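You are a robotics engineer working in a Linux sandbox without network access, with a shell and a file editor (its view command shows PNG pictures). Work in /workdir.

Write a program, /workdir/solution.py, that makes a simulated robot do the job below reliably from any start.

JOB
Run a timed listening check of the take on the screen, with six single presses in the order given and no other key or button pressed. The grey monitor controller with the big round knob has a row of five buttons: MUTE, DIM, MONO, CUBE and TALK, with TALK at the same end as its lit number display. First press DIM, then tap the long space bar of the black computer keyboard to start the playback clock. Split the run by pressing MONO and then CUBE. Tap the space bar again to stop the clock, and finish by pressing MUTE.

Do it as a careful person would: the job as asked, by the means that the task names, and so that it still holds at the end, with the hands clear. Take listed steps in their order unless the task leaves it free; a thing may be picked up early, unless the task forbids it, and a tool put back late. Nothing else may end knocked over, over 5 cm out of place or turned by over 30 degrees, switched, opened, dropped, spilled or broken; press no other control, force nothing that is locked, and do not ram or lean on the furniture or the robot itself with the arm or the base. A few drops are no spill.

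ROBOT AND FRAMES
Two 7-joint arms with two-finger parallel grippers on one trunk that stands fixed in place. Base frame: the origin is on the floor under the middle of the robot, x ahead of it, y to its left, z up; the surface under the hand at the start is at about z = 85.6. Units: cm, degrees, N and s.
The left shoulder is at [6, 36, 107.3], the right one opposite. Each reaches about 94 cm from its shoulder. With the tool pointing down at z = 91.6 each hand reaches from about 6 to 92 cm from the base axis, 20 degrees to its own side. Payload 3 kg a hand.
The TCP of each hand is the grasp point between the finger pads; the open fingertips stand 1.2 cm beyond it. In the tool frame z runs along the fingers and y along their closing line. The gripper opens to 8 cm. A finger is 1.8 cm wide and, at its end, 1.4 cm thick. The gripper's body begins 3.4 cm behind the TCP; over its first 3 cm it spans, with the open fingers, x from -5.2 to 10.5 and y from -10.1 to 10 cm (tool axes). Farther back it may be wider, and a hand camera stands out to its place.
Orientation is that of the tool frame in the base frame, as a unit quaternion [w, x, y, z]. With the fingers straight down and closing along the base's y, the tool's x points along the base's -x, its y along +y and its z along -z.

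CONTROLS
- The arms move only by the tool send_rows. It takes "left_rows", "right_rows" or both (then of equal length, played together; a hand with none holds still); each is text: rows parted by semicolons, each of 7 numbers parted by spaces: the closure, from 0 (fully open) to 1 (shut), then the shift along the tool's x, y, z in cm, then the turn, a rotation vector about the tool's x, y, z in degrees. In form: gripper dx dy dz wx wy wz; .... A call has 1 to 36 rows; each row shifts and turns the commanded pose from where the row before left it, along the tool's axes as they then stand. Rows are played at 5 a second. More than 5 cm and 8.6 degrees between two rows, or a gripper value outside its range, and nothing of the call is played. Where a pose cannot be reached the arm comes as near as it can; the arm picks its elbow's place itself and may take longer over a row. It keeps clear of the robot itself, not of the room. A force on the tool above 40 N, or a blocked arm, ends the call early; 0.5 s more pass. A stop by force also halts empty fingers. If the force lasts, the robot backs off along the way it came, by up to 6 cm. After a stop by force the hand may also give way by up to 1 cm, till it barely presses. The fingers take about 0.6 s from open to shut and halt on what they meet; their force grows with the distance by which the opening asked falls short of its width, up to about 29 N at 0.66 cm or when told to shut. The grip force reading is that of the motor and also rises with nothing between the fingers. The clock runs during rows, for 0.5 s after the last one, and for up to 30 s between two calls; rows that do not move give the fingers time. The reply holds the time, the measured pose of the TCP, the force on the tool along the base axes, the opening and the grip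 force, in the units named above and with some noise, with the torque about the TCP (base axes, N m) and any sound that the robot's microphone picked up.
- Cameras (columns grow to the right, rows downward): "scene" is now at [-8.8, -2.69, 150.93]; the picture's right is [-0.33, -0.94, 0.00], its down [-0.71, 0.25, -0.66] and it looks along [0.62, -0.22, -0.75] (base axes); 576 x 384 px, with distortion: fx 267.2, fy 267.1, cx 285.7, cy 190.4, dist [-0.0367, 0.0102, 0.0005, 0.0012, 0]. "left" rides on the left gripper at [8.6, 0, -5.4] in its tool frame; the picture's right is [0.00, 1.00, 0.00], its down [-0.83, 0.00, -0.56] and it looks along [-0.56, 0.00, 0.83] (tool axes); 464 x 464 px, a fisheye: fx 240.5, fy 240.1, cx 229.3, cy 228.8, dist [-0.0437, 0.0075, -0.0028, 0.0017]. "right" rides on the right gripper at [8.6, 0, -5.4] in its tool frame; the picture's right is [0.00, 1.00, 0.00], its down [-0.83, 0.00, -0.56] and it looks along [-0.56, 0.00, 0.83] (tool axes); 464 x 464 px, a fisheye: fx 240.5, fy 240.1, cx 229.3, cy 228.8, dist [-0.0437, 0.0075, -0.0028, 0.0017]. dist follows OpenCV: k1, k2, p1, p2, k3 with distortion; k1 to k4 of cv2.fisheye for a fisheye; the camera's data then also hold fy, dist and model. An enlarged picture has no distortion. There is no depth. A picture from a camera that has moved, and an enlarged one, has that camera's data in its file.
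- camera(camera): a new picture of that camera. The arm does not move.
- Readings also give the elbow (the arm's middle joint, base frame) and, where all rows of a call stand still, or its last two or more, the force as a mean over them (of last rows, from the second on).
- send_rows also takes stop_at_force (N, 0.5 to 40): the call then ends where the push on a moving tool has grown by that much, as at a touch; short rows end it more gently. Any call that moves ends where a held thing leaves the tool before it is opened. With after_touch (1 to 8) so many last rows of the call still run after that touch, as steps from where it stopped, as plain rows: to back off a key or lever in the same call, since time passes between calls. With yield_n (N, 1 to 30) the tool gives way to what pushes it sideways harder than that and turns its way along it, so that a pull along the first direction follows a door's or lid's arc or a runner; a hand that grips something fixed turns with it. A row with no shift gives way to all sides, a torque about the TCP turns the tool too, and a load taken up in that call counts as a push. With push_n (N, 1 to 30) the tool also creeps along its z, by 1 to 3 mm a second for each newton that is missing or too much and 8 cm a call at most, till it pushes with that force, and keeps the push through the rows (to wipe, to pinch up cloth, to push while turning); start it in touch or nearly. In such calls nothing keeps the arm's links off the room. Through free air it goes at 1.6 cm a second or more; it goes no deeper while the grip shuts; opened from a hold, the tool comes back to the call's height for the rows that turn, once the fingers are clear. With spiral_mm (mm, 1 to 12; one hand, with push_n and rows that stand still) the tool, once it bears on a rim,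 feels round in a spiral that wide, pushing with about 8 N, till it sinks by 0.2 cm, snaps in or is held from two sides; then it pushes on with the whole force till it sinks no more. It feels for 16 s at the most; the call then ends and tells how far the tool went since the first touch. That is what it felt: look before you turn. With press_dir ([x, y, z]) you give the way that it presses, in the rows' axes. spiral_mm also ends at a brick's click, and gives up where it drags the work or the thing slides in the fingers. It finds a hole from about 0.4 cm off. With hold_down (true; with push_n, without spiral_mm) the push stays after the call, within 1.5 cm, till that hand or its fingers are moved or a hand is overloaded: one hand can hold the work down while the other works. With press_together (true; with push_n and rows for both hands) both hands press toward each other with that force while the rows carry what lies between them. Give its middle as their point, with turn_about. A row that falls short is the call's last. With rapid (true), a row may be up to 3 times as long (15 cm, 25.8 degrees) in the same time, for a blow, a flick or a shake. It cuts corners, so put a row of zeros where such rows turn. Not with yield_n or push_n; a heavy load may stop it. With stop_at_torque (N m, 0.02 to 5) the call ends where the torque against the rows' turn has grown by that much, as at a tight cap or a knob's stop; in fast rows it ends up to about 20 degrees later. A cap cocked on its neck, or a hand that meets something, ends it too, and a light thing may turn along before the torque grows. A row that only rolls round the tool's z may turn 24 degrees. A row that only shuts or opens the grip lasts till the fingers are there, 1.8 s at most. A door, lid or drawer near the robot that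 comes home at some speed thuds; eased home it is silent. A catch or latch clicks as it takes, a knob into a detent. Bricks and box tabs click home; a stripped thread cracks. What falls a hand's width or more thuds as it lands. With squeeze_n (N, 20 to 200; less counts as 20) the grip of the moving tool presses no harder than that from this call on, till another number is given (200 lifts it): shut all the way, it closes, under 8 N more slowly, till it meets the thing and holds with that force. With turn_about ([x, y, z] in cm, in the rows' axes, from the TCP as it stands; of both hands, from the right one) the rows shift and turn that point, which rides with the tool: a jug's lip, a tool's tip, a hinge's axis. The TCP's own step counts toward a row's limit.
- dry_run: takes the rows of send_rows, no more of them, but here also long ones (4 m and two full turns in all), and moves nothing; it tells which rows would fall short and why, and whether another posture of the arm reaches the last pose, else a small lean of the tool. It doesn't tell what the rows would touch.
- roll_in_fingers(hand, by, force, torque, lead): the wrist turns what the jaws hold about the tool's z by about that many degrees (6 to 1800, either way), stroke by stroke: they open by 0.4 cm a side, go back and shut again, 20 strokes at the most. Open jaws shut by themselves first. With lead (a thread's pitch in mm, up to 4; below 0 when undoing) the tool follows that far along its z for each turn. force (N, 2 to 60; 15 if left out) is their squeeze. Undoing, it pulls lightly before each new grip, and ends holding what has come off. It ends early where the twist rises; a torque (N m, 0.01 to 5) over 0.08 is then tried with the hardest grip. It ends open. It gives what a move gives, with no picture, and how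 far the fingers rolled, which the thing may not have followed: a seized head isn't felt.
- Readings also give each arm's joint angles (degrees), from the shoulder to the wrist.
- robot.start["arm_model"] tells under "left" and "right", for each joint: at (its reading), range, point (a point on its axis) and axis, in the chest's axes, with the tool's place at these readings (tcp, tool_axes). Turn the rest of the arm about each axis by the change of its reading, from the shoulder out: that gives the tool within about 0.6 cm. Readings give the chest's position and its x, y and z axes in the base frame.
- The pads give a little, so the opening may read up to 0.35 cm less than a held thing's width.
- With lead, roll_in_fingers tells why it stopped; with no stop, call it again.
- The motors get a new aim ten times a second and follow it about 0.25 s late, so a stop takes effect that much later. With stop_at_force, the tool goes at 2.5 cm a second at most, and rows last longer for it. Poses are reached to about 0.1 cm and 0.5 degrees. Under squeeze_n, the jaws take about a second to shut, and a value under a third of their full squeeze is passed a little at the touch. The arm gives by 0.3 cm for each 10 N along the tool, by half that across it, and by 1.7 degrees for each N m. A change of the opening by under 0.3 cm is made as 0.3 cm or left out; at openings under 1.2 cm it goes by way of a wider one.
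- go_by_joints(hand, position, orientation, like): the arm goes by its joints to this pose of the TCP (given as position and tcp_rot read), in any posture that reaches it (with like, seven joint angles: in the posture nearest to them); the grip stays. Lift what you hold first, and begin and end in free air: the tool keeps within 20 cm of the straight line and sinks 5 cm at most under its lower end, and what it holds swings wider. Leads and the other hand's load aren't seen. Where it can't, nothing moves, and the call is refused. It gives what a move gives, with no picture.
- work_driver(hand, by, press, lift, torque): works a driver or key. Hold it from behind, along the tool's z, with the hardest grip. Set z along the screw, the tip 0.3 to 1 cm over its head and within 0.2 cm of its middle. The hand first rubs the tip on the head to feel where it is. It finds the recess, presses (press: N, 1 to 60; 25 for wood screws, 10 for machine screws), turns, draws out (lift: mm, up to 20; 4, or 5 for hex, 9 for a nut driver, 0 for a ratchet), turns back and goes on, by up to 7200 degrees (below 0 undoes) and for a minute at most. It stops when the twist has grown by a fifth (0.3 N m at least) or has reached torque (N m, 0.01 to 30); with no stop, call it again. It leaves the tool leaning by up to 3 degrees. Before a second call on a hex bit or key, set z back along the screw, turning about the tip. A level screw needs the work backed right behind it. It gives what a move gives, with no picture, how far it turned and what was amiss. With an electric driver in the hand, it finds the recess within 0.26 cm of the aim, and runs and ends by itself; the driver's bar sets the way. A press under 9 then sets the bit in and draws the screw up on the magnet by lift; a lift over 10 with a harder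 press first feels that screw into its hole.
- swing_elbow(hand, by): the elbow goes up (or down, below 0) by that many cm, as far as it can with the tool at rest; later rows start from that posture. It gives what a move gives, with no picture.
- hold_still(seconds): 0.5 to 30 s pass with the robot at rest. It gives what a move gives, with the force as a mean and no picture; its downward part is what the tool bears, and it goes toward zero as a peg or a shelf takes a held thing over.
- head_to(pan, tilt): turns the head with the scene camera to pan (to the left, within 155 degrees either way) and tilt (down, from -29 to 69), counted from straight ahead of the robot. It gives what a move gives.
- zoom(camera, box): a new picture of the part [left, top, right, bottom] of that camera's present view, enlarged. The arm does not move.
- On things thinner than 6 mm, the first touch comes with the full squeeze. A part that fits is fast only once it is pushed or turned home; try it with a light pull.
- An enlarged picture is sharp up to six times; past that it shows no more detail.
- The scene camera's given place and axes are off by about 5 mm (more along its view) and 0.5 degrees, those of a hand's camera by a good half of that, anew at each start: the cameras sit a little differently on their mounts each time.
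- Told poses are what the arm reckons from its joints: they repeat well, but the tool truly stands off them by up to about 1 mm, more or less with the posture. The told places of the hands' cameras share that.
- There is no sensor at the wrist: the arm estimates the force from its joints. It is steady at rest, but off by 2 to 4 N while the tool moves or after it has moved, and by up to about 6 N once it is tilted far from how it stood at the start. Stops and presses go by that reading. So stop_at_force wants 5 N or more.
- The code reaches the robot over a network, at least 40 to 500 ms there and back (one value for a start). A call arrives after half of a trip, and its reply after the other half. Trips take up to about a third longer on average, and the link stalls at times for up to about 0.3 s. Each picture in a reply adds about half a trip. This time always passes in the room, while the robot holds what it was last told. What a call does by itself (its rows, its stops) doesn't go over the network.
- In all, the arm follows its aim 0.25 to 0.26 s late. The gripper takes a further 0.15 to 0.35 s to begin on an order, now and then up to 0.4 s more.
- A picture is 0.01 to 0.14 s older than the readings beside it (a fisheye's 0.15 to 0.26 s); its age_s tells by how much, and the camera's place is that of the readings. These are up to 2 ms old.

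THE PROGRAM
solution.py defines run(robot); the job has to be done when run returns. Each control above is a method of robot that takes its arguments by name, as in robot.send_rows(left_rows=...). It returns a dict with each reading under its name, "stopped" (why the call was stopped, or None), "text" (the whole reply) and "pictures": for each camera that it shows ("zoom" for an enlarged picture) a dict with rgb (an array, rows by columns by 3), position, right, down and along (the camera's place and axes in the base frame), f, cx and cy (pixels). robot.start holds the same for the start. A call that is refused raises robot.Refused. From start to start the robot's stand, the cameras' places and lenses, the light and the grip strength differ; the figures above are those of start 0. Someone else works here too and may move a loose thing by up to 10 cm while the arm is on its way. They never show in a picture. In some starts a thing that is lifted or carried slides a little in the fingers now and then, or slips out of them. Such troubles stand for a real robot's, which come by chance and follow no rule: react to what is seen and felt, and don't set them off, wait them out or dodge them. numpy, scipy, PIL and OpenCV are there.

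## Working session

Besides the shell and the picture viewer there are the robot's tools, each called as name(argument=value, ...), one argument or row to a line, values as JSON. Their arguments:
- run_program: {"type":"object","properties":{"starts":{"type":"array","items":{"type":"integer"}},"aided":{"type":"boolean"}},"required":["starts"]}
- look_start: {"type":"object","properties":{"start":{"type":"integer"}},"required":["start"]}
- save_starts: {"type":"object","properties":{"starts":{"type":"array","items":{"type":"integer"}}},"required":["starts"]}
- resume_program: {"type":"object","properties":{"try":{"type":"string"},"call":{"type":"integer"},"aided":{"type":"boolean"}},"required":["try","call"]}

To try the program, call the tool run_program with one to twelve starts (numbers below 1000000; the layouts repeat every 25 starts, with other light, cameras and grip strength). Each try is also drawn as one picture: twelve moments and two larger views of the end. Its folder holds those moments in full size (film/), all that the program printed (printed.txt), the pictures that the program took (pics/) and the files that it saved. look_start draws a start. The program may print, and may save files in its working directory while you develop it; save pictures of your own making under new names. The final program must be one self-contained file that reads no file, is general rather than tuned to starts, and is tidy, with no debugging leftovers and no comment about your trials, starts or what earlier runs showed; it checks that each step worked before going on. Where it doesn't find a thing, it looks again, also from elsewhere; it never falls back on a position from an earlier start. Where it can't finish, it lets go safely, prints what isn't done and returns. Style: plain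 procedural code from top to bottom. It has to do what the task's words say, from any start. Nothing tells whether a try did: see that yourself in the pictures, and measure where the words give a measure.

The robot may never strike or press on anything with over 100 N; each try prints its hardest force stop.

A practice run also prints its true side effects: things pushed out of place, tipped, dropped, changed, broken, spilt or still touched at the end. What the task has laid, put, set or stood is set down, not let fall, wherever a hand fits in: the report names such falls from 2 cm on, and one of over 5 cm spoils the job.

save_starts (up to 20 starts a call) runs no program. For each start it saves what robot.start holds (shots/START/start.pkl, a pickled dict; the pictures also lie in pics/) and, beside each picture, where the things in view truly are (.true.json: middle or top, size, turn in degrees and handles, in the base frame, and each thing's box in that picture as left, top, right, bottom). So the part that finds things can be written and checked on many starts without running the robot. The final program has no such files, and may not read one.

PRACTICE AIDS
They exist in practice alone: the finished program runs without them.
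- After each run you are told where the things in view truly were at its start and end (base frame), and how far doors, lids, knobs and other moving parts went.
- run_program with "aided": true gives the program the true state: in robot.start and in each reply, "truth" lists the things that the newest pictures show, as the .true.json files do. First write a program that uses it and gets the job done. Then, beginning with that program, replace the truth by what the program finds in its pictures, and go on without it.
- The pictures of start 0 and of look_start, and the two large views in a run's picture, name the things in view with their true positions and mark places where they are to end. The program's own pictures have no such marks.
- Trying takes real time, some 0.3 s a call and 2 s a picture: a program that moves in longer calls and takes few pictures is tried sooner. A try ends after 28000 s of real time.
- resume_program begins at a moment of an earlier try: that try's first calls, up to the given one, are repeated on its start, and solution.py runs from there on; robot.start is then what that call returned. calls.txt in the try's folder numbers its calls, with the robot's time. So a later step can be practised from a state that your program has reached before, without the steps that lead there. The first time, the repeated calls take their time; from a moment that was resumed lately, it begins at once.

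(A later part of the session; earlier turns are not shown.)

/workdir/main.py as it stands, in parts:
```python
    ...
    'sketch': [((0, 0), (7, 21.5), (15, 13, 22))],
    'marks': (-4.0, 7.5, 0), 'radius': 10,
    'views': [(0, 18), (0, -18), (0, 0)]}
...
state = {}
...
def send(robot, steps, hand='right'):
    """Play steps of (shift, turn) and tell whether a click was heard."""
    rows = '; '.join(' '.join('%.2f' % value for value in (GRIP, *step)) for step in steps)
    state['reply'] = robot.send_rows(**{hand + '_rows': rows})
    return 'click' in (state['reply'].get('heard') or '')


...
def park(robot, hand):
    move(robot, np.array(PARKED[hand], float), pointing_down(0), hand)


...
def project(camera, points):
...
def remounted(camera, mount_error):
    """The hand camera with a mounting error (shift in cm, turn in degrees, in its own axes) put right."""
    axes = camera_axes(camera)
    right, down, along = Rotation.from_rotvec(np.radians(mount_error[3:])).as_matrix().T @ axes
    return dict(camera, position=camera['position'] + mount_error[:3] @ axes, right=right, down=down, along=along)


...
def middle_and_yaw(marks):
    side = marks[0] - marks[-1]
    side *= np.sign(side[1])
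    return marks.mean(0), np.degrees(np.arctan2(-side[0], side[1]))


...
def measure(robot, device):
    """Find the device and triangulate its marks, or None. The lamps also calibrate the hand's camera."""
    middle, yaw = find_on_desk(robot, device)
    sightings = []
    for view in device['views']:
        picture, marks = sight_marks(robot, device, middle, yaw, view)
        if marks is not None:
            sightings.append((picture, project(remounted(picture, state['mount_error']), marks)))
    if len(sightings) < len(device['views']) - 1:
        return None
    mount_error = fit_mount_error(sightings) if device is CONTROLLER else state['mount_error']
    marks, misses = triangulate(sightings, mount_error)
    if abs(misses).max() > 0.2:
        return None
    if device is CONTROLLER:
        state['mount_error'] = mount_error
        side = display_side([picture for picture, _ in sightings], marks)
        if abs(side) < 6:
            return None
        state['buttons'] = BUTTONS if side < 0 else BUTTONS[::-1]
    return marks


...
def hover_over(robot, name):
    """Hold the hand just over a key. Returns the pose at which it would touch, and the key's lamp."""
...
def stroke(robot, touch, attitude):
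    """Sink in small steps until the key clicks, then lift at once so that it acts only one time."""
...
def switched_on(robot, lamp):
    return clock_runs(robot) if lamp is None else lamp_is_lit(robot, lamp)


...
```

View /workdir/dbg_kb1.png

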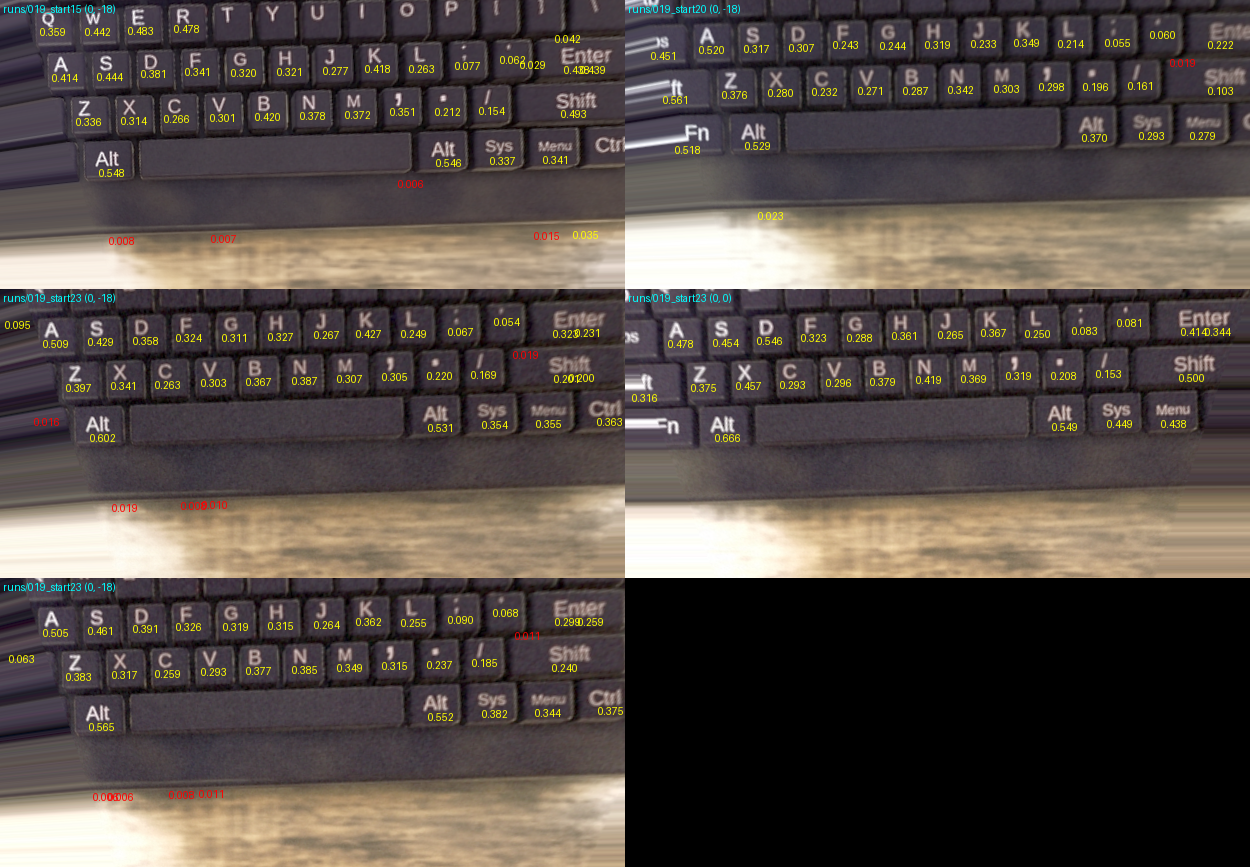

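```bash
cd /workdir && cat > bias.py <<'EOF'
import sys,pickle,numpy as np
import main as M
for run in sys.argv[1:]:
    d=pickle.load(open(run+'/log.pkl','rb'))
    s=''
    for tag,name in(('ctl','monitor controller'),('kb','keyboard')):
        e=[e for e in d['log'] if e['tag']==tag][0]
        m,y=M.middle_and_yaw(d['state'][name])
        s+=' %s rough-true %s yaw %d/%.1f  size %s'%(tag,(e['middle']-m).round(1),e['yaw'],y,e['pic']['rgb'].shape[:2])
    print(run[5:],s)
EOF
python bias.py runs/018_start9 runs/019_start*
```

```text
018_start9  ctl rough-true [0.6 0.3 0.1] yaw 5/-0.1  size (464, 464) kb rough-true [-0.  -0.2  0.1] yaw 5/1.8  size (464, 464)
019_start14  ctl rough-true [-0.7 -0.4  0.1] yaw 5/-0.4  size (464, 464) kb rough-true [-1.1 -0.4 -0.1] yaw 0/1.1  size (464, 464)
019_start15  ctl rough-true [ 0.4 -0.9  0.1] yaw 5/0.1  size (464, 464) kb rough-true [ 0.5 -1.4 -0. ] yaw 0/1.9  size (464, 464)
019_start16  ctl rough-true [-0.4  0.1  0.1] yaw 5/-0.1  size (464, 464) kb rough-true [-0.2  0.   0. ] yaw 0/1.3  size (464, 464)
019_start17  ctl rough-true [-0.8  0.5  0.1] yaw 5/-0.1  size (464, 464) kb rough-true [-1.5  0.   0.1] yaw 5/1.9  size (464, 464)
019_start18  ctl rough-true [-0.3  0.1  0.1] yaw 5/-0.5  size (464, 464) kb rough-true [-0.1 -0.5  0.1] yaw 0/0.9  size (464, 464)
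019_start19  ctl rough-true [-0.8  0.5  0. ] yaw 5/0.0  size (464, 464) kb rough-true [-1.2  0.5  0. ] yaw 0/1.6  size (464, 464)
019_start20  ctl rough-true [-0.3 -0.5  0. ] yaw 5/-0.3  size (464, 464) kb rough-true [-0.7 -0.6  0. ] yaw 0/1.6  size (464, 464)
019_start21  ctl rough-true [-0.8  0.6  0.2] yaw 5/0.1  size (464, 464) kb rough-true [-1.6  0.4  0.1] yaw 0/1.2  size (464, 464)
019_start22  ctl rough-true [-0.5  1.1  0. ] yaw 5/-0.3  size (464, 464) kb rough-true [-0.7  1.  -0.1] yaw 0/1.6  size (464, 464)
019_start23  ctl rough-true [-0.1 -1.3  0.1] yaw 5/0.2  size (464, 464) kb rough-true [-0.6 -1.9 -0. ] yaw 0/1.7  size (464, 464)
```

```bash
cd /workdir && python - <<'EOF'
s=open('main.py').read()
s=s.replace("""'marks': (-4.0, 7.5, 0), 'radius': 10,""","""'marks': (-4.0, 7.5, 0), 'radius': 12.5,""")
s=s.replace("""            sightings.append((picture, project(remounted(picture, state['mount_error']), marks)))
""","""            sightings.append((picture, project(remounted(picture, state['mount_error']), marks)))
            middle, yaw = middle_and_yaw(marks)
""")
open('main.py','w').write(s)
EOF
cat > dev_moved.py <<'EOF'

plain_press = press_once
COUNT = [0]
def press_once(robot, name):
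    plain_press(robot, name)
    COUNT[0] += 1
    if COUNT[0] == 2:
        state['monitor controller'] = state['monitor controller'] + [3, -6, 0]
        state['keyboard'] = state['keyboard'] + [-2, 2.0, 0]
EOF
cat main.py dev.py dev_moved.py > solution.py && python -c "import solution"
```

```text
(no output)
```

run_program(
  starts=[23,15],
)

```text
start 23: the program ran to its end; ended at 170 s after 168 calls; force stops 0; side effects: none; picture: runs/020_start23/film.png
truly, at the start (base frame, cm): dim button middle [36.7, 11.3, 89.4], slid to -0.0 (shut 0.0, open 0.2); Space key middle [53.7, -19.0, 87.3], slid to -0.0 (shut 0.0, open 0.3); mono button middle [36.7, 8.9, 89.4], slid to -0.0 (shut 0.0, open 0.2); cube button middle [36.7, 6.5, 89.4], slid to -0.0 (shut 0.0, open 0.2); mute button middle [36.7, 13.7, 89.4], slid to -0.0 (shut 0.0, open 0.2); upper equaliser gain knob middle [74.5, -18.7, 109.5], turned to -68.0 degrees (shut -135.0, open 135.0); upper equaliser low knob middle [74.5, -22.7, 109.4], turned to 0.0 degrees (shut -135.0, open 135.0); lower equaliser gain knob middle [74.5, -18.7, 105.1], turned to 0.0 degrees (shut -135.0, open 135.0); upper equaliser phase button middle [75.2, -15.2, 108.8], slid to -0.0 (shut 0.0, open 0.2); lower equaliser low knob middle [74.5, -22.7, 105.1], turned to 68.0 degrees (shut -135.0, open 135.0); upper equaliser mid knob middle [74.5, -26.7, 109.4], turned to 0.0 degrees (shut -135.0, open 135.0); upper equaliser line button middle [75.2, -13.5, 108.8], slid to -0.0 (shut 0.0, open 0.2); upper equaliser input knob middle [74.5, -10.5, 109.4], turned to 0.0 degrees (shut -135.0, open 135.0); lower equaliser phase button middle [75.2, -15.2, 104.6], slid to -0.0 (shut 0.0, open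 0.2); lower equaliser mid knob middle [74.5, -26.7, 105.1], turned to 0.0 degrees (shut -135.0, open 135.0); lower equaliser line button middle [75.2, -13.5, 104.6], slid to -0.0 (shut 0.0, open 0.2)
truly, at the end (base frame, cm): dim button middle [36.7, 11.3, 89.4], slid to -0.0 (shut 0.0, open 0.2); Space key middle [53.7, -19.0, 87.3], slid to -0.0 (shut 0.0, open 0.3); mono button middle [36.7, 8.9, 89.4], slid to -0.0 (shut 0.0, open 0.2); cube button middle [36.7, 6.5, 89.4], slid to -0.0 (shut 0.0, open 0.2); mute button middle [36.7, 13.7, 89.4], slid to -0.0 (shut 0.0, open 0.2); main volume knob middle [42.9, 9.3, 91.2], turned to -68.0 degrees (shut -135.0, open 135.0); talk button middle [36.7, 4.1, 89.4], slid to -0.0 (shut 0.0, open 0.2); monitor controller middle [42.1, 8.9, 88.5], turned -90.0 degrees; pick tin middle [42.5, 24.5, 86.7], turned -90.0 degrees; spare valve middle [51.3, 37.7, 91.7], turned -86.0 degrees; guitar pick middle [39.0, 51.7, 85.7], turned 10.0 degrees; front valve middle [60.5, 49.3, 94.7], turned -90.0 degrees; valve stand middle [51.5, 35.0, 87.0], turned -86.0 degrees; Ctrl key middle [53.4, -7.3, 87.3], slid to -0.0 (shut 0.0, open 0.3); Fn key middle [53.4, -9.6, 87.3], slid to -0.0 (shut 0.0, open 0.3); valve amplifier volume knob middle [62.5, 44.7, 88.4], turned to -135.0 degrees (shut -135.0, open 135.0)
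truly, parts that move: dim button slides from 0 (shut) to 2 (open) mm: -0 at the start, -0 to 1 on the way, -0 at the end; Space key slides from 0 (shut) to 3 (open) mm: -0 at the start, -0 to 1.8 on the way, -0 at the end; mono button slides from 0 (shut) to 2 (open) mm: -0 at the start, -0 to 1 on the way, -0 at the end; cube button slides from 0 (shut) to 2 (open) mm: -0 at the start, -0 to 1 on the way, -0 at the end; mute button slides from 0 (shut) to 2 (open) mm: -0 at the start, -0 to 0.9 on the way, -0 at the end; upper equaliser gain knob turns from -135 (shut) to 135 (open) degrees: -68 at the start, -68 to -68 on the way, -68 at the end; upper equaliser low knob turns from -135 (shut) to 135 (open) degrees: 0 at the start, 0 to 0 on the way, 0 at the end; lower equaliser gain knob turns from -135 (shut) to 135 (open) degrees: 0 at the start, 0 to 0 on the way, 0 at the end
DIM 34.5 click None [ 0.07  0.   -0.1 ] | space bar 63.9 click None [-0.06 -0.05 -0.13] | MONO 104.6 click None [ 0.04 -0.   -0.16] | CUBE 120.5 click None [ 0.03  0.02 -0.16] | space bar 148.8 click None [-0.02 -0.   -0.02] | MUTE 167.6 click None [ 0.02 -0.03 -0.13] | Pressed in order: DIM, space bar, MONO, CUBE, space bar, MUTE.
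{'keyboard': [53.61, -19.11, 87.53], 'monitor controller': [38.12, 8.79, 89.59]}

start 15: the program ran to its end; ended at 209 s after 163 calls; force stops 0; side effects: none; picture: runs/020_start15/film.png
truly, at the start (base frame, cm): dim button middle [41.7, 11.3, 89.4], slid to -0.0 (shut 0.0, open 0.2); Space key middle [58.7, -19.0, 87.3], slid to -0.0 (shut 0.0, open 0.3); mono button middle [41.7, 8.9, 89.4], slid to -0.0 (shut 0.0, open 0.2); cube button middle [41.7, 6.5, 89.4], slid to -0.0 (shut 0.0, open 0.2); mute button middle [41.7, 13.7, 89.4], slid to -0.0 (shut 0.0, open 0.2); spare valve middle [56.3, 37.7, 91.7], turned -86.0 degrees; pick tin middle [47.5, 24.5, 86.7], turned -90.0 degrees; main volume knob middle [47.8, 9.3, 91.2], turned to -68.0 degrees (shut -135.0, open 135.0); upper equaliser low knob middle [79.5, -22.7, 109.4], turned to 0.0 degrees (shut -135.0, open 135.0); upper equaliser gain knob middle [79.5, -18.7, 109.5], turned to -68.0 degrees (shut -135.0, open 135.0); N key middle [60.6, -20.6, 87.3], slid to -0.0 (shut 0.0, open 0.3); right Alt key middle [58.9, -26.0, 87.3], slid to -0.0 (shut 0.0, open 0.3); M key middle [60.7, -22.5, 87.3], slid to -0.0 (shut 0.0, open 0.3); B key middle [60.6, -18.7, 87.3], slid to -0.0 (shut 0.0, open 0.3); valve stand middle [56.5, 35.0, 87.0], turned -86.0 degrees; comma key middle [60.7, -24.3, 87.3], slid to -0.0 (shut 0.0, open 0.3)
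truly, at the end (base frame, cm): dim button middle [41.7, 11.3, 89.4], slid to -0.0 (shut 0.0, open 0.2); Space key middle [58.7, -19.0, 87.3], slid to -0.0 (shut 0.0, open 0.3); mono button middle [41.7, 8.9, 89.4], slid to -0.0 (shut 0.0, open 0.2); cube button middle [41.7, 6.5, 89.4], slid to -0.0 (shut 0.0, open 0.2); mute button middle [41.7, 13.7, 89.4], slid to -0.0 (shut 0.0, open 0.2); main volume knob middle [47.8, 9.3, 91.2], turned to -68.0 degrees (shut -135.0, open 135.0); talk button middle [41.7, 4.1, 89.4], slid to -0.0 (shut 0.0, open 0.2); monitor controller middle [47.1, 8.9, 88.5], turned -90.0 degrees; pick tin middle [47.5, 24.5, 86.7], turned -90.0 degrees; guitar pick middle [44.0, 51.7, 85.7], turned 10.0 degrees; spare valve middle [56.3, 37.7, 91.7], turned -86.0 degrees; valve stand middle [56.5, 35.0, 87.0], turned -86.0 degrees; front valve middle [65.5, 49.3, 94.7], turned -90.0 degrees; Ctrl key middle [58.4, -7.2, 87.3], slid to -0.0 (shut 0.0, open 0.3); Fn key middle [58.4, -9.6, 87.3], slid to -0.0 (shut 0.0, open 0.3); Shift key middle [60.3, -8.1, 87.3], slid to -0.0 (shut 0.0, open 0.3)
truly, parts that move: dim button slides from 0 (shut) to 2 (open) mm: -0 at the start, -0 to 1.3 on the way, -0 at the end; Space key slides from 0 (shut) to 3 (open) mm: -0 at the start, -0 to 1.7 on the way, -0 at the end; mono button slides from 0 (shut) to 2 (open) mm: -0 at the start, -0 to 1.2 on the way, -0 at the end; cube button slides from 0 (shut) to 2 (open) mm: -0 at the start, -0 to 1.2 on the way, -0 at the end; mute button slides from 0 (shut) to 2 (open) mm: -0 at the start, -0 to 0.9 on the way, -0 at the end; main volume knob turns from -135 (shut) to 135 (open) degrees: -68 at the start, -68 to -68 on the way, -68 at the end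; upper equaliser low knob turns from -135 (shut) to 135 (open) degrees: 0 at the start, 0 to 0 on the way, 0 at the end; upper equaliser gain knob turns from -135 (shut) to 135 (open) degrees: -68 at the start, -68 to -68 on the way, -68 at the end
DIM 42.0 click None [ 0.07  0.06 -0.11] | space bar 77.2 click None [-0.02 -0.04 -0.05] | MONO 126.3 click None [ 0.07  0.02 -0.16] | CUBE 145.3 click None [ 0.08  0.01 -0.13] | space bar 184.6 click None [-0.01 -0.03 -0.12] | MUTE 205.5 click None [ 0.01 -0.02 -0.12] | Pressed in order: DIM, space bar, MONO, CUBE, space bar, MUTE.
{'keyboard': [58.59, -18.99, 87.55], 'monitor controller': [43.1, 8.9, 89.53]}
```

```bash
cd /workdir && cat > dev_rep.py <<'EOF'

def run(robot):
    state.clear()
    state.update(reply=robot.start, mount_error=np.zeros(6))
    park(robot, 'left')
    raw = robot.send_rows
    heard = []
    class P:
        def __getattr__(self, name):
            f = getattr(robot, name)
            if name != 'send_rows':
                return f
            def g(**kw):
                r = f(**kw)
                if r.get('heard'): heard.append(r['heard'])
                return r
            return g
    p = P()
    for name, n in [('TALK', 1), ('DIM', 12), ('MUTE', 12), ('space bar', 24)]:
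        touch, attitude, lamp = hover_over(p, name)
        was = switched_on(p, lamp)
        out = []
        for i in range(n):
            heard.clear()
            stroke(p, touch + [np.random.uniform(-.05,.05), np.random.uniform(-.05,.05), np.random.uniform(-.02,.02)], attitude)
            now = switched_on(p, lamp)
            out.append('ok' if now != was and heard == ['click'] else '%s/%s' % (heard, now != was))
            was = now
        print(name, out)
    send(p, [(0, 0, -3, 0, 0, 0)] * 5)
EOF
cat main.py dev_rep.py > solution.py && python -c "import solution"
```

```text
(no output)
```

run_program(
  starts=[3,4,5],
  aided=true,
)

```text
start 3: the program ran to its end; ended at 734 s after 799 calls; force stops 0; side effects: ctl talk was pressed out of turn; picture: runs/021_start3/film.png
truly, at the start (base frame, cm): dim button middle [36.7, 6.3, 89.4], slid to -0.0 (shut 0.0, open 0.2); Space key middle [53.7, -24.0, 87.3], slid to -0.0 (shut 0.0, open 0.3); mono button middle [36.7, 3.9, 89.4], slid to -0.0 (shut 0.0, open 0.2); cube button middle [36.7, 1.5, 89.4], slid to -0.0 (shut 0.0, open 0.2); mute button middle [36.7, 8.7, 89.4], slid to -0.0 (shut 0.0, open 0.2); power sequencer rack button middle [75.2, 24.8, 108.8], slid to -0.0 (shut 0.0, open 0.2); power sequencer desk button middle [75.2, 26.9, 108.8], slid to -0.0 (shut 0.0, open 0.2); power sequencer valve button middle [75.2, 22.7, 108.8], slid to -0.0 (shut 0.0, open 0.2); power sequencer main button middle [75.2, 29.0, 108.8], slid to -0.0 (shut 0.0, open 0.2); audio interface pad button middle [75.2, 27.9, 105.7], slid to -0.0 (shut 0.0, open 0.2); power sequencer amp button middle [75.2, 20.6, 108.8], slid to -0.0 (shut 0.0, open 0.2); audio interface tone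 button middle [75.2, 29.6, 105.7], slid to -0.0 (shut 0.0, open 0.2); audio interface meter button middle [75.2, 27.9, 103.8], slid to -0.0 (shut 0.0, open 0.2); audio interface link button middle [75.2, 29.6, 103.8], slid to -0.0 (shut 0.0, open 0.2); audio interface gain knob middle [74.5, 32.4, 105.0], turned to 0.0 degrees (shut -135.0, open 135.0); upper preamp trim knob middle [74.5, 29.0, 100.3], turned to 0.0 degrees (shut -135.0, open 135.0)
truly, at the end (base frame, cm): dim button middle [36.7, 6.3, 89.4], slid to -0.0 (shut 0.0, open 0.2); Space key middle [53.7, -24.0, 87.3], slid to -0.0 (shut 0.0, open 0.3); mono button middle [36.7, 3.9, 89.4], slid to -0.0 (shut 0.0, open 0.2); cube button middle [36.7, 1.5, 89.4], slid to -0.0 (shut 0.0, open 0.2); mute button middle [36.7, 8.7, 89.4], slid to -0.0 (shut 0.0, open 0.2); B key middle [55.6, -23.7, 87.3], slid to -0.0 (shut 0.0, open 0.3); N key middle [55.6, -25.6, 87.3], slid to -0.0 (shut 0.0, open 0.3); V key middle [55.5, -21.8, 87.3], slid to -0.0 (shut 0.0, open 0.3); M key middle [55.6, -27.5, 87.3], slid to -0.0 (shut 0.0, open 0.3); H key middle [57.5, -24.6, 87.3], slid to -0.0 (shut 0.0, open 0.3); G key middle [57.4, -22.7, 87.3], slid to -0.0 (shut 0.0, open 0.3); C key middle [55.5, -20.0, 87.3], slid to -0.0 (shut 0.0, open 0.3); J key middle [57.5, -26.5, 87.3], slid to -0.0 (shut 0.0, open 0.3); F key middle [57.4, -20.9, 87.3], slid to -0.0 (shut 0.0, open 0.3); comma key middle [55.7, -29.4, 87.3], slid to -0.0 (shut 0.0, open 0.3); K key middle [57.6, -28.4, 87.3], slid to -0.0 (shut 0.0, open 0.3)
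truly, parts that move: dim button slides from 0 (shut) to 2 (open) mm: -0 at the start, -0 to 1.2 on the way, -0 at the end; Space key slides from 0 (shut) to 3 (open) mm: -0 at the start, -0 to 1.7 on the way, -0 at the end; mono button slides from 0 (shut) to 2 (open) mm: -0 at the start, -0 to -0 on the way, -0 at the end; cube button slides from 0 (shut) to 2 (open) mm: -0 at the start, -0 to -0 on the way, -0 at the end; mute button slides from 0 (shut) to 2 (open) mm: -0 at the start, -0 to 1.1 on the way, -0 at the end; power sequencer rack button slides from 0 (shut) to 2 (open) mm: -0 at the start, -0 to -0 on the way, -0 at the end; power sequencer desk button slides from 0 (shut) to 2 (open) mm: -0 at the start, -0 to -0 on the way, -0 at the end; power sequencer valve button slides from 0 (shut) to 2 (open) mm: -0 at the start, -0 to -0 on the way, -0 at the end
TALK ['ok']
DIM ['ok', 'ok', 'ok', 'ok', 'ok', 'ok', 'ok', 'ok', 'ok', 'ok', 'ok', 'ok']
MUTE ['ok', 'ok', 'ok', 'ok', 'ok', 'ok', 'ok', 'ok', 'ok', 'ok', 'ok', 'ok']
space bar ['ok', 'ok', 'ok', 'ok', 'ok', 'ok', 'ok', 'ok', 'ok', 'ok', 'ok', 'ok', 'ok', 'ok', 'ok', 'ok', 'ok', 'ok', 'ok', 'ok', 'ok', 'ok', 'ok', 'ok']

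start 4: the program ran to its end; ended at 602 s after 673 calls; force stops 0; side effects: ctl talk was pressed out of turn; picture: runs/021_start4/film.png
truly, at the start (base frame, cm): dim button middle [41.7, 11.3, 89.4], slid to -0.0 (shut 0.0, open 0.2); Space key middle [58.7, -19.0, 87.3], slid to -0.0 (shut 0.0, open 0.3); mono button middle [41.7, 8.9, 89.4], slid to -0.0 (shut 0.0, open 0.2); cube button middle [41.7, 6.5, 89.4], slid to -0.0 (shut 0.0, open 0.2); mute button middle [41.7, 13.7, 89.4], slid to -0.0 (shut 0.0, open 0.2); spare valve middle [56.3, 37.7, 91.7], turned -86.0 degrees; valve stand middle [56.5, 35.0, 87.0], turned -86.0 degrees; power sequencer desk button middle [80.2, 31.9, 108.8], slid to -0.0 (shut 0.0, open 0.2); power sequencer rack button middle [80.2, 29.8, 108.8], slid to -0.0 (shut 0.0, open 0.2); power sequencer main button middle [80.2, 34.0, 108.8], slid to -0.0 (shut 0.0, open 0.2); power sequencer valve button middle [80.2, 27.7, 108.8], slid to -0.0 (shut 0.0, open 0.2); audio interface pad button middle [80.2, 32.9, 105.7], slid to -0.0 (shut 0.0, open 0.2); power sequencer amp button middle [80.2, 25.6, 108.8], slid to -0.0 (shut 0.0, open 0.2); audio interface tone button middle [80.2, 34.6, 105.7], slid to -0.0 (shut 0.0, open 0.2); audio interface gain knob middle [79.5, 37.4, 105.0], turned to 0.0 degrees (shut -135.0, open 135.0); audio interface meter button middle [80.2, 32.9, 103.8], slid to -0.0 (shut 0.0, open 0.2)
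truly, at the end (base frame, cm): dim button middle [41.7, 11.3, 89.4], slid to -0.0 (shut 0.0, open 0.2); Space key middle [58.7, -19.0, 87.3], slid to -0.0 (shut 0.0, open 0.3); mono button middle [41.7, 8.9, 89.4], slid to -0.0 (shut 0.0, open 0.2); cube button middle [41.7, 6.5, 89.4], slid to -0.0 (shut 0.0, open 0.2); mute button middle [41.7, 13.7, 89.4], slid to -0.0 (shut 0.0, open 0.2); B key middle [60.6, -18.7, 87.3], slid to -0.0 (shut 0.0, open 0.3); N key middle [60.6, -20.6, 87.3], slid to -0.0 (shut 0.0, open 0.3); V key middle [60.5, -16.8, 87.3], slid to -0.0 (shut 0.0, open 0.3); H key middle [62.5, -19.6, 87.3], slid to -0.0 (shut 0.0, open 0.3); M key middle [60.6, -22.5, 87.3], slid to -0.0 (shut 0.0, open 0.3); G key middle [62.4, -17.7, 87.3], slid to -0.0 (shut 0.0, open 0.3); C key middle [60.5, -15.0, 87.3], slid to -0.0 (shut 0.0, open 0.3); J key middle [62.5, -21.5, 87.3], slid to -0.0 (shut 0.0, open 0.3); F key middle [62.4, -15.9, 87.3], slid to -0.0 (shut 0.0, open 0.3); comma key middle [60.7, -24.4, 87.3], slid to -0.0 (shut 0.0, open 0.3); Y key middle [64.3, -19.1, 87.3], slid to -0.0 (shut 0.0, open 0.3)
truly, parts that move: dim button slides from 0 (shut) to 2 (open) mm: -0 at the start, -0 to 1.1 on the way, -0 at the end; Space key slides from 0 (shut) to 3 (open) mm: -0 at the start, -0 to 1.9 on the way, -0 at the end; mono button slides from 0 (shut) to 2 (open) mm: -0 at the start, -0 to -0 on the way, -0 at the end; cube button slides from 0 (shut) to 2 (open) mm: -0 at the start, -0 to -0 on the way, -0 at the end; mute button slides from 0 (shut) to 2 (open) mm: -0 at the start, -0 to 1.2 on the way, -0 at the end; power sequencer desk button slides from 0 (shut) to 2 (open) mm: -0 at the start, -0 to -0 on the way,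 -0 at the end; power sequencer rack button slides from 0 (shut) to 2 (open) mm: -0 at the start, -0 to -0 on the way, -0 at the end; power sequencer main button slides from 0 (shut) to 2 (open) mm: -0 at the start, -0 to -0 on the way, -0 at the end
TALK ['ok']
DIM ['ok', 'ok', 'ok', 'ok', 'ok', 'ok', 'ok', 'ok', 'ok', 'ok', 'ok', 'ok']
MUTE ['ok', 'ok', 'ok', 'ok', 'ok', 'ok', 'ok', 'ok', 'ok', 'ok', 'ok', 'ok']
space bar ['ok', 'ok', 'ok', 'ok', 'ok', 'ok', 'ok', 'ok', 'ok', 'ok', 'ok', 'ok', 'ok', 'ok', 'ok', 'ok', 'ok', 'ok', 'ok', 'ok', 'ok', 'ok', 'ok', 'ok']

start 5: the program ran to its end; ended at 713 s after 724 calls; force stops 0; side effects: ctl talk was pressed out of turn; picture: runs/021_start5/film.png
truly, at the start (base frame, cm): dim button middle [36.7, 11.3, 89.4], slid to -0.0 (shut 0.0, open 0.2); Space key middle [53.7, -19.0, 87.3], slid to -0.0 (shut 0.0, open 0.3); mono button middle [36.7, 8.9, 89.4], slid to -0.0 (shut 0.0, open 0.2); cube button middle [36.7, 6.5, 89.4], slid to -0.0 (shut 0.0, open 0.2); mute button middle [36.7, 13.7, 89.4], slid to -0.0 (shut 0.0, open 0.2); upper equaliser low knob middle [74.5, -22.7, 109.4], turned to 0.0 degrees (shut -135.0, open 135.0); upper equaliser mid knob middle [74.5, -26.7, 109.4], turned to 0.0 degrees (shut -135.0, open 135.0); upper equaliser gain knob middle [74.5, -18.7, 109.5], turned to -68.0 degrees (shut -135.0, open 135.0); lower equaliser low knob middle [74.5, -22.7, 105.1], turned to 68.0 degrees (shut -135.0, open 135.0); lower equaliser mid knob middle [74.5, -26.7, 105.1], turned to 0.0 degrees (shut -135.0, open 135.0); lower equaliser gain knob middle [74.5, -18.7, 105.1], turned to 0.0 degrees (shut -135.0, open 135.0); upper equaliser high knob middle [74.5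, -30.7, 109.4], turned to 0.0 degrees (shut -135.0, open 135.0); lower equaliser high knob middle [74.5, -30.7, 105.2], turned to -68.0 degrees (shut -135.0, open 135.0); upper equaliser phase button middle [75.2, -15.2, 108.8], slid to -0.0 (shut 0.0, open 0.2); compressor link button middle [75.2, -23.8, 100.6], slid to -0.0 (shut 0.0, open 0.2); left compressor output knob middle [74.5, -19.8, 100.6], turned to 40.0 degrees (shut -135.0, open 135.0)
truly, at the end (base frame, cm): dim button middle [36.7, 11.3, 89.4], slid to -0.0 (shut 0.0, open 0.2); Space key middle [53.7, -19.0, 87.3], slid to -0.0 (shut 0.0, open 0.3); mono button middle [36.7, 8.9, 89.4], slid to -0.0 (shut 0.0, open 0.2); cube button middle [36.7, 6.5, 89.4], slid to -0.0 (shut 0.0, open 0.2); mute button middle [36.7, 13.7, 89.4], slid to -0.0 (shut 0.0, open 0.2); B key middle [55.6, -18.7, 87.3], slid to -0.0 (shut 0.0, open 0.3); N key middle [55.6, -20.6, 87.3], slid to -0.0 (shut 0.0, open 0.3); V key middle [55.5, -16.8, 87.3], slid to -0.0 (shut 0.0, open 0.3); M key middle [55.7, -22.5, 87.3], slid to -0.0 (shut 0.0, open 0.3); H key middle [57.5, -19.6, 87.3], slid to -0.0 (shut 0.0, open 0.3); G key middle [57.4, -17.7, 87.3], slid to -0.0 (shut 0.0, open 0.3); C key middle [55.5, -15.0, 87.3], slid to -0.0 (shut 0.0, open 0.3); J key middle [57.5, -21.5, 87.3], slid to -0.0 (shut 0.0, open 0.3); F key middle [57.4, -15.9, 87.3], slid to -0.0 (shut 0.0, open 0.3); comma key middle [55.7, -24.4, 87.3], slid to -0.0 (shut 0.0, open 0.3); K key middle [57.6, -23.4, 87.3], slid to -0.0 (shut 0.0, open 0.3)
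truly, parts that move: dim button slides from 0 (shut) to 2 (open) mm: -0 at the start, -0 to 1.6 on the way, -0 at the end; Space key slides from 0 (shut) to 3 (open) mm: -0 at the start, -0 to 1.8 on the way, -0 at the end; mono button slides from 0 (shut) to 2 (open) mm: -0 at the start, -0 to -0 on the way, -0 at the end; cube button slides from 0 (shut) to 2 (open) mm: -0 at the start, -0 to -0 on the way, -0 at the end; mute button slides from 0 (shut) to 2 (open) mm: -0 at the start, -0 to 1.2 on the way, -0 at the end; upper equaliser low knob turns from -135 (shut) to 135 (open) degrees: 0 at the start, 0 to 0 on the way, 0 at the end; upper equaliser mid knob turns from -135 (shut) to 135 (open) degrees: 0 at the start, 0 to 0 on the way, 0 at the end; upper equaliser gain knob turns from -135 (shut) to 135 (open) degrees: -68 at the start, -68 to -68 on the way, -68 at the end
TALK ['ok']
DIM ['ok', 'ok', 'ok', 'ok', 'ok', 'ok', 'ok', "['click']/False", 'ok', 'ok', 'ok', 'ok']
MUTE ['ok', 'ok', 'ok', 'ok', 'ok', 'ok', 'ok', 'ok', 'ok', 'ok', 'ok', 'ok']
space bar ['ok', 'ok', 'ok', 'ok', 'ok', 'ok', 'ok', 'ok', 'ok', 'ok', 'ok', 'ok', 'ok', 'ok', 'ok', 'ok', 'ok', 'ok', 'ok', 'ok', 'ok', 'ok', 'ok', 'ok']
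```

```bash
cd /workdir && head -c 1500 runs/021_start5/calls.txt; echo; wc -l runs/021_start5/calls.txt; ls runs/021_start5; ls runs/021_start5/pics | head -50
```

```text
1 2.5 s send_rows
2 5.2 s send_rows
3 6.5 s head_to
4 6.8 s camera
5 12.9 s send_rows
6 13.2 s zoom
7 15.0 s send_rows
8 15.2 s zoom
9 17.7 s send_rows
10 18.0 s zoom
11 21.6 s send_rows
12 21.8 s zoom
13 23.7 s send_rows
14 23.9 s zoom
15 25.2 s send_rows
16 25.4 s zoom
17 27.1 s send_rows
18 27.3 s zoom
19 29.1 s send_rows
20 30.0 s send_rows
21 30.9 s send_rows
22 31.9 s send_rows
23 32.8 s send_rows
24 33.8 s send_rows
25 34.7 s send_rows
26 35.7 s send_rows
27 36.6 s send_rows
28 37.5 s send_rows
29 38.5 s send_rows
30 39.5 s send_rows
31 40.6 s send_rows
32 40.8 s zoom
33 42.4 s send_rows
34 42.6 s zoom
35 44.2 s send_rows
36 44.5 s zoom
37 46.3 s send_rows
38 47.2 s send_rows
39 48.1 s send_rows
40 49.0 s send_rows
41 49.9 s send_rows
42 50.9 s send_rows
43 51.8 s send_rows
44 52.7 s send_rows
45 53.6 s send_rows
46 54.5 s send_rows
47 55.5 s send_rows
48 56.4 s send_rows
49 57.5 s send_rows
50 57.8 s zoom
51 59.6 s send_rows
52 60.6 s send_rows
53 61.5 s send_rows
54 62.4 s send_rows
55 63.3 s send_rows
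56 64.2 s send_rows
57 65.1 s send_rows
58 66.1 s send_rows
59 67.0 s send_rows
60 67.8 s send_rows
61 68.8 s send_rows
62 69.8 s send_rows
63 70.7 s send_rows
64 71.8 s send_rows
65 72.0 s zoom
66 73.9 s send_rows
67 74.8 s send_rows
68 75.8 s send_rows
69 76.7 s send_rows
70 77.6 s send_rows
71 78.5 s send_rows
72 79.4 s send_rows
73 80.3 s send_rows
74 81.3 s send_rows
75 82.2 s send_rows
76 83.1 s send_rows
77 84.0 s send_rows
78 85.0 s send_rows
79 85.9 s send_row
724 runs/021_start5/calls.txt
calls.txt
film
film.png
pics
printed.txt
solution.py
000_left.json
000_left.png
000_right.json
000_right.png
000_scene.json
000_scene.png
005_scene.json
005_scene.png
008_zoom.json
008_zoom.png
010_zoom.json
010_zoom.png
012_zoom.json
012_zoom.png
015_zoom.json
015_zoom.png
018_zoom.json
018_zoom.png
020_zoom.json
020_zoom.png
022_zoom.json
022_zoom.png
039_zoom.json
039_zoom.png
041_zoom.json
041_zoom.png
043_zoom.json
043_zoom.png
060_zoom.json
060_zoom.png
077_zoom.json
077_zoom.png
096_zoom.json
096_zoom.png
112_zoom.json
112_zoom.png
131_zoom.json
131_zoom.png
147_zoom.json
147_zoom.png
163_zoom.json
163_zoom.png
180_zoom.json
180_zoom.png
197_zoom.json
197_zoom.png
215_zoom.json
215_zoom.png
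231_zoom.json
231_zoom.png
```

```bash
cd /workdir && python - <<'EOF'
L=[l.split() for l in open('runs/021_start5/calls.txt')]
n=0;out=[]
for l in L:
    if l[3]=='send_rows': n+=1
    elif l[3] in('zoom','camera'):
        out.append((int(l[0]),n)); n=0
print(out[:45])
EOF
cd runs/021_start5/pics && python ../../../mont.py ../../../dbg_dim.png 7 043_zoom.png 060_zoom.png 077_zoom.png 096_zoom.png 112_zoom.png 131_zoom.png 147_zoom.png 163_zoom.png 180_zoom.png 197_zoom.png 215_zoom.png 231_zoom.png; cat ../../../mont.py
```

```text
[(4, 2), (6, 1), (8, 1), (10, 1), (12, 1), (14, 1), (16, 1), (18, 1), (32, 13), (34, 1), (36, 1), (50, 13), (65, 14), (81, 15), (95, 13), (111, 15), (125, 13), (139, 13), (154, 14), (170, 15), (186, 15), (201, 14), (217, 15), (219, 1), (221, 1), (235, 13), (250, 14), (266, 15), (280, 13), (296, 15), (310, 13), (326, 15), (342, 15), (358, 15), (373, 14), (388, 14), (404, 15), (407, 1), (409, 1), (411, 1), (413, 1), (415, 1), (418, 1), (420, 0), (433, 11)]
import sys
from PIL import Image, ImageDraw
out,cols=sys.argv[1],int(sys.argv[2])
ims=[Image.open(f).convert('RGB') for f in sys.argv[3:]]
w=max(i.size[0] for i in ims);h=max(i.size[1] for i in ims)
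M=Image.new('RGB',(w*cols,h*((len(ims)+cols-1)//cols)))
for i,im in enumerate(ims):
    ImageDraw.Draw(im).text((3,3),sys.argv[3+i][-32:],fill='yellow')
    M.paste(im,(i%cols*w,i//cols*h))
M.save(out)
```

View /workdir/dbg_dim.png

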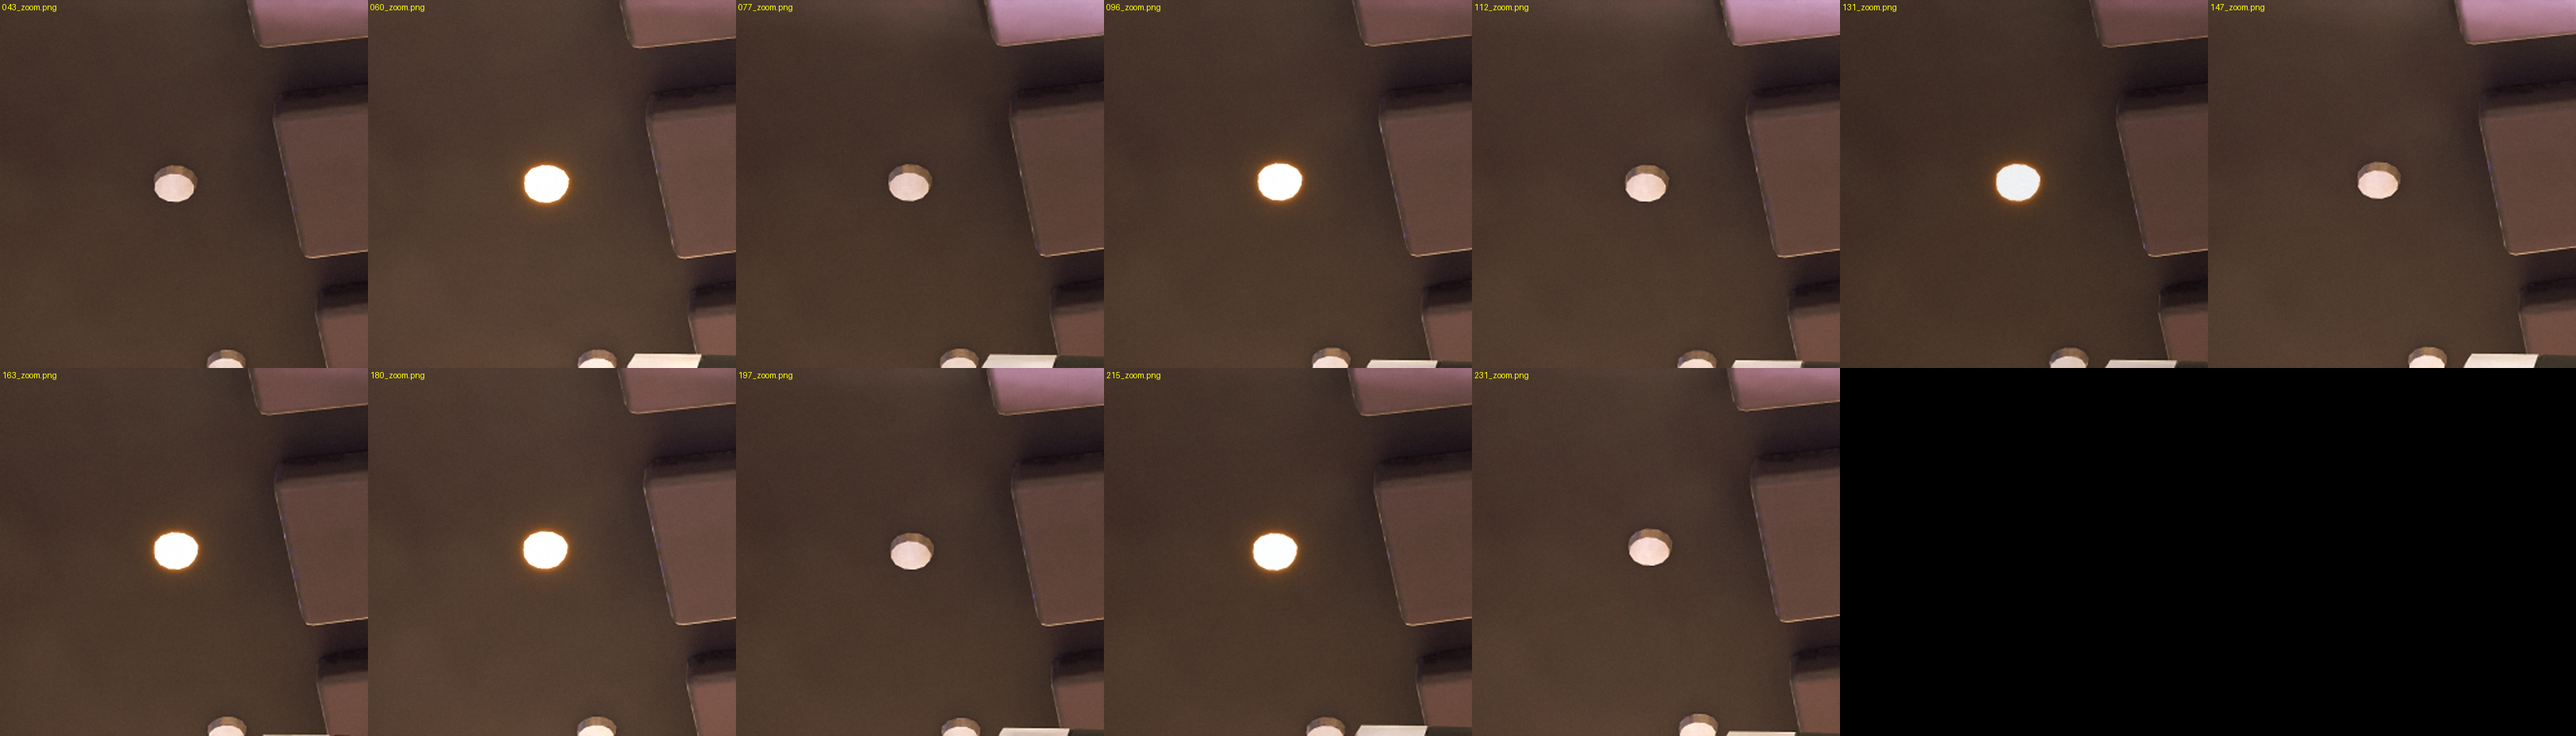

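```bash
cd /workdir && ls -lt | head -60; ls runs | awk -F_ '{print $1}' | uniq -c; for r in runs/00[3-9]* runs/01[0-5]*; do echo "== $r $(wc -c < $r/printed.txt)"; done
```

```text
total 4168
-rw-r--r--  1 agent agent 2905765 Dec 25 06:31 dbg_dim.png
drwxr-xr-x 55 agent agent    4096 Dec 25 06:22 runs
-rw-r--r--  1 agent agent   21493 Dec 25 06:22 solution.py
-rw-r--r--  1 agent agent    1072 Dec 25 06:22 dev_rep.py
-rw-r--r--  1 agent agent     276 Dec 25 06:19 dev_moved.py
-rw-r--r--  1 agent agent   20421 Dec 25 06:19 main.py
-rw-r--r--  1 agent agent     435 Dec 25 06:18 bias.py
-rw-r--r--  1 agent agent 1205276 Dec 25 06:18 dbg_kb1.png
-rw-r--r--  1 agent agent    1286 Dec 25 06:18 kbdbg.py
-rw-r--r--  1 agent agent    1843 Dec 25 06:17 margins.py
-rw-r--r--  1 agent agent    1661 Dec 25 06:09 dev.py
-rw-r--r--  1 agent agent     955 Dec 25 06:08 t8.py
-rw-r--r--  1 agent agent    1722 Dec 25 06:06 t7.py
-rw-r--r--  1 agent agent    1987 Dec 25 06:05 t6.py
-rw-r--r--  1 agent agent    1746 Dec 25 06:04 t5.py
-rw-r--r--  1 agent agent    1330 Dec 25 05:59 t4.py
-rw-r--r--  1 agent agent    3006 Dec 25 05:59 collect.py
-rw-r--r--  1 agent agent    1267 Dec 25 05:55 t3.py
-rw-r--r--  1 agent agent    2280 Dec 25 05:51 t2.py
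-rw-r--r--  1 agent agent     672 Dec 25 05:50 t1.py
-rw-r--r--  1 agent agent     196 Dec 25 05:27 var.py
-rw-r--r--  1 agent agent    3095 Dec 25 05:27 exp.py
-rw-r--r--  1 agent agent    1998 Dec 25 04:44 body.py
-rw-r--r--  1 agent agent    3517 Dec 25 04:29 lib.py
drwxr-xr-x  2 agent agent    4096 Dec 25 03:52 pics
-rw-r--r--  1 agent agent     687 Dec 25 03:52 showlog.py
-rw-r--r--  1 agent agent     401 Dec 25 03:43 mont.py
-rw-r--r--  1 agent agent     940 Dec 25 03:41 ov.py
drwxr-xr-x 27 agent agent    4096 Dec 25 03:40 shots
drwxr-xr-x  3 agent agent    4096 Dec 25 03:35 start0
      1 003
      1 004
      1 005
      2 006
      1 007
      1 008
      3 009
      3 010
      1 011
      1 012
      1 013
      2 014
      1 015
     12 016
      6 017
      1 018
     10 019
      2 020
      3 021
== runs/003_start0 2609
== runs/004_start0 5795
== runs/005_start0 2137
== runs/006_start0 1484
== runs/006_start1 1472
== runs/007_start1 444
== runs/008_start1 890
== runs/009_start1 696
== runs/009_start2 711
== runs/009_start3 704
== runs/010_start1 1978
== runs/010_start2 1699
== runs/010_start3 2296
== runs/011_start1 1426
== runs/012_start1 463
== runs/013_start1 780
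== runs/014_start1 725
== runs/014_start2 713
== runs/015_start0 838
```

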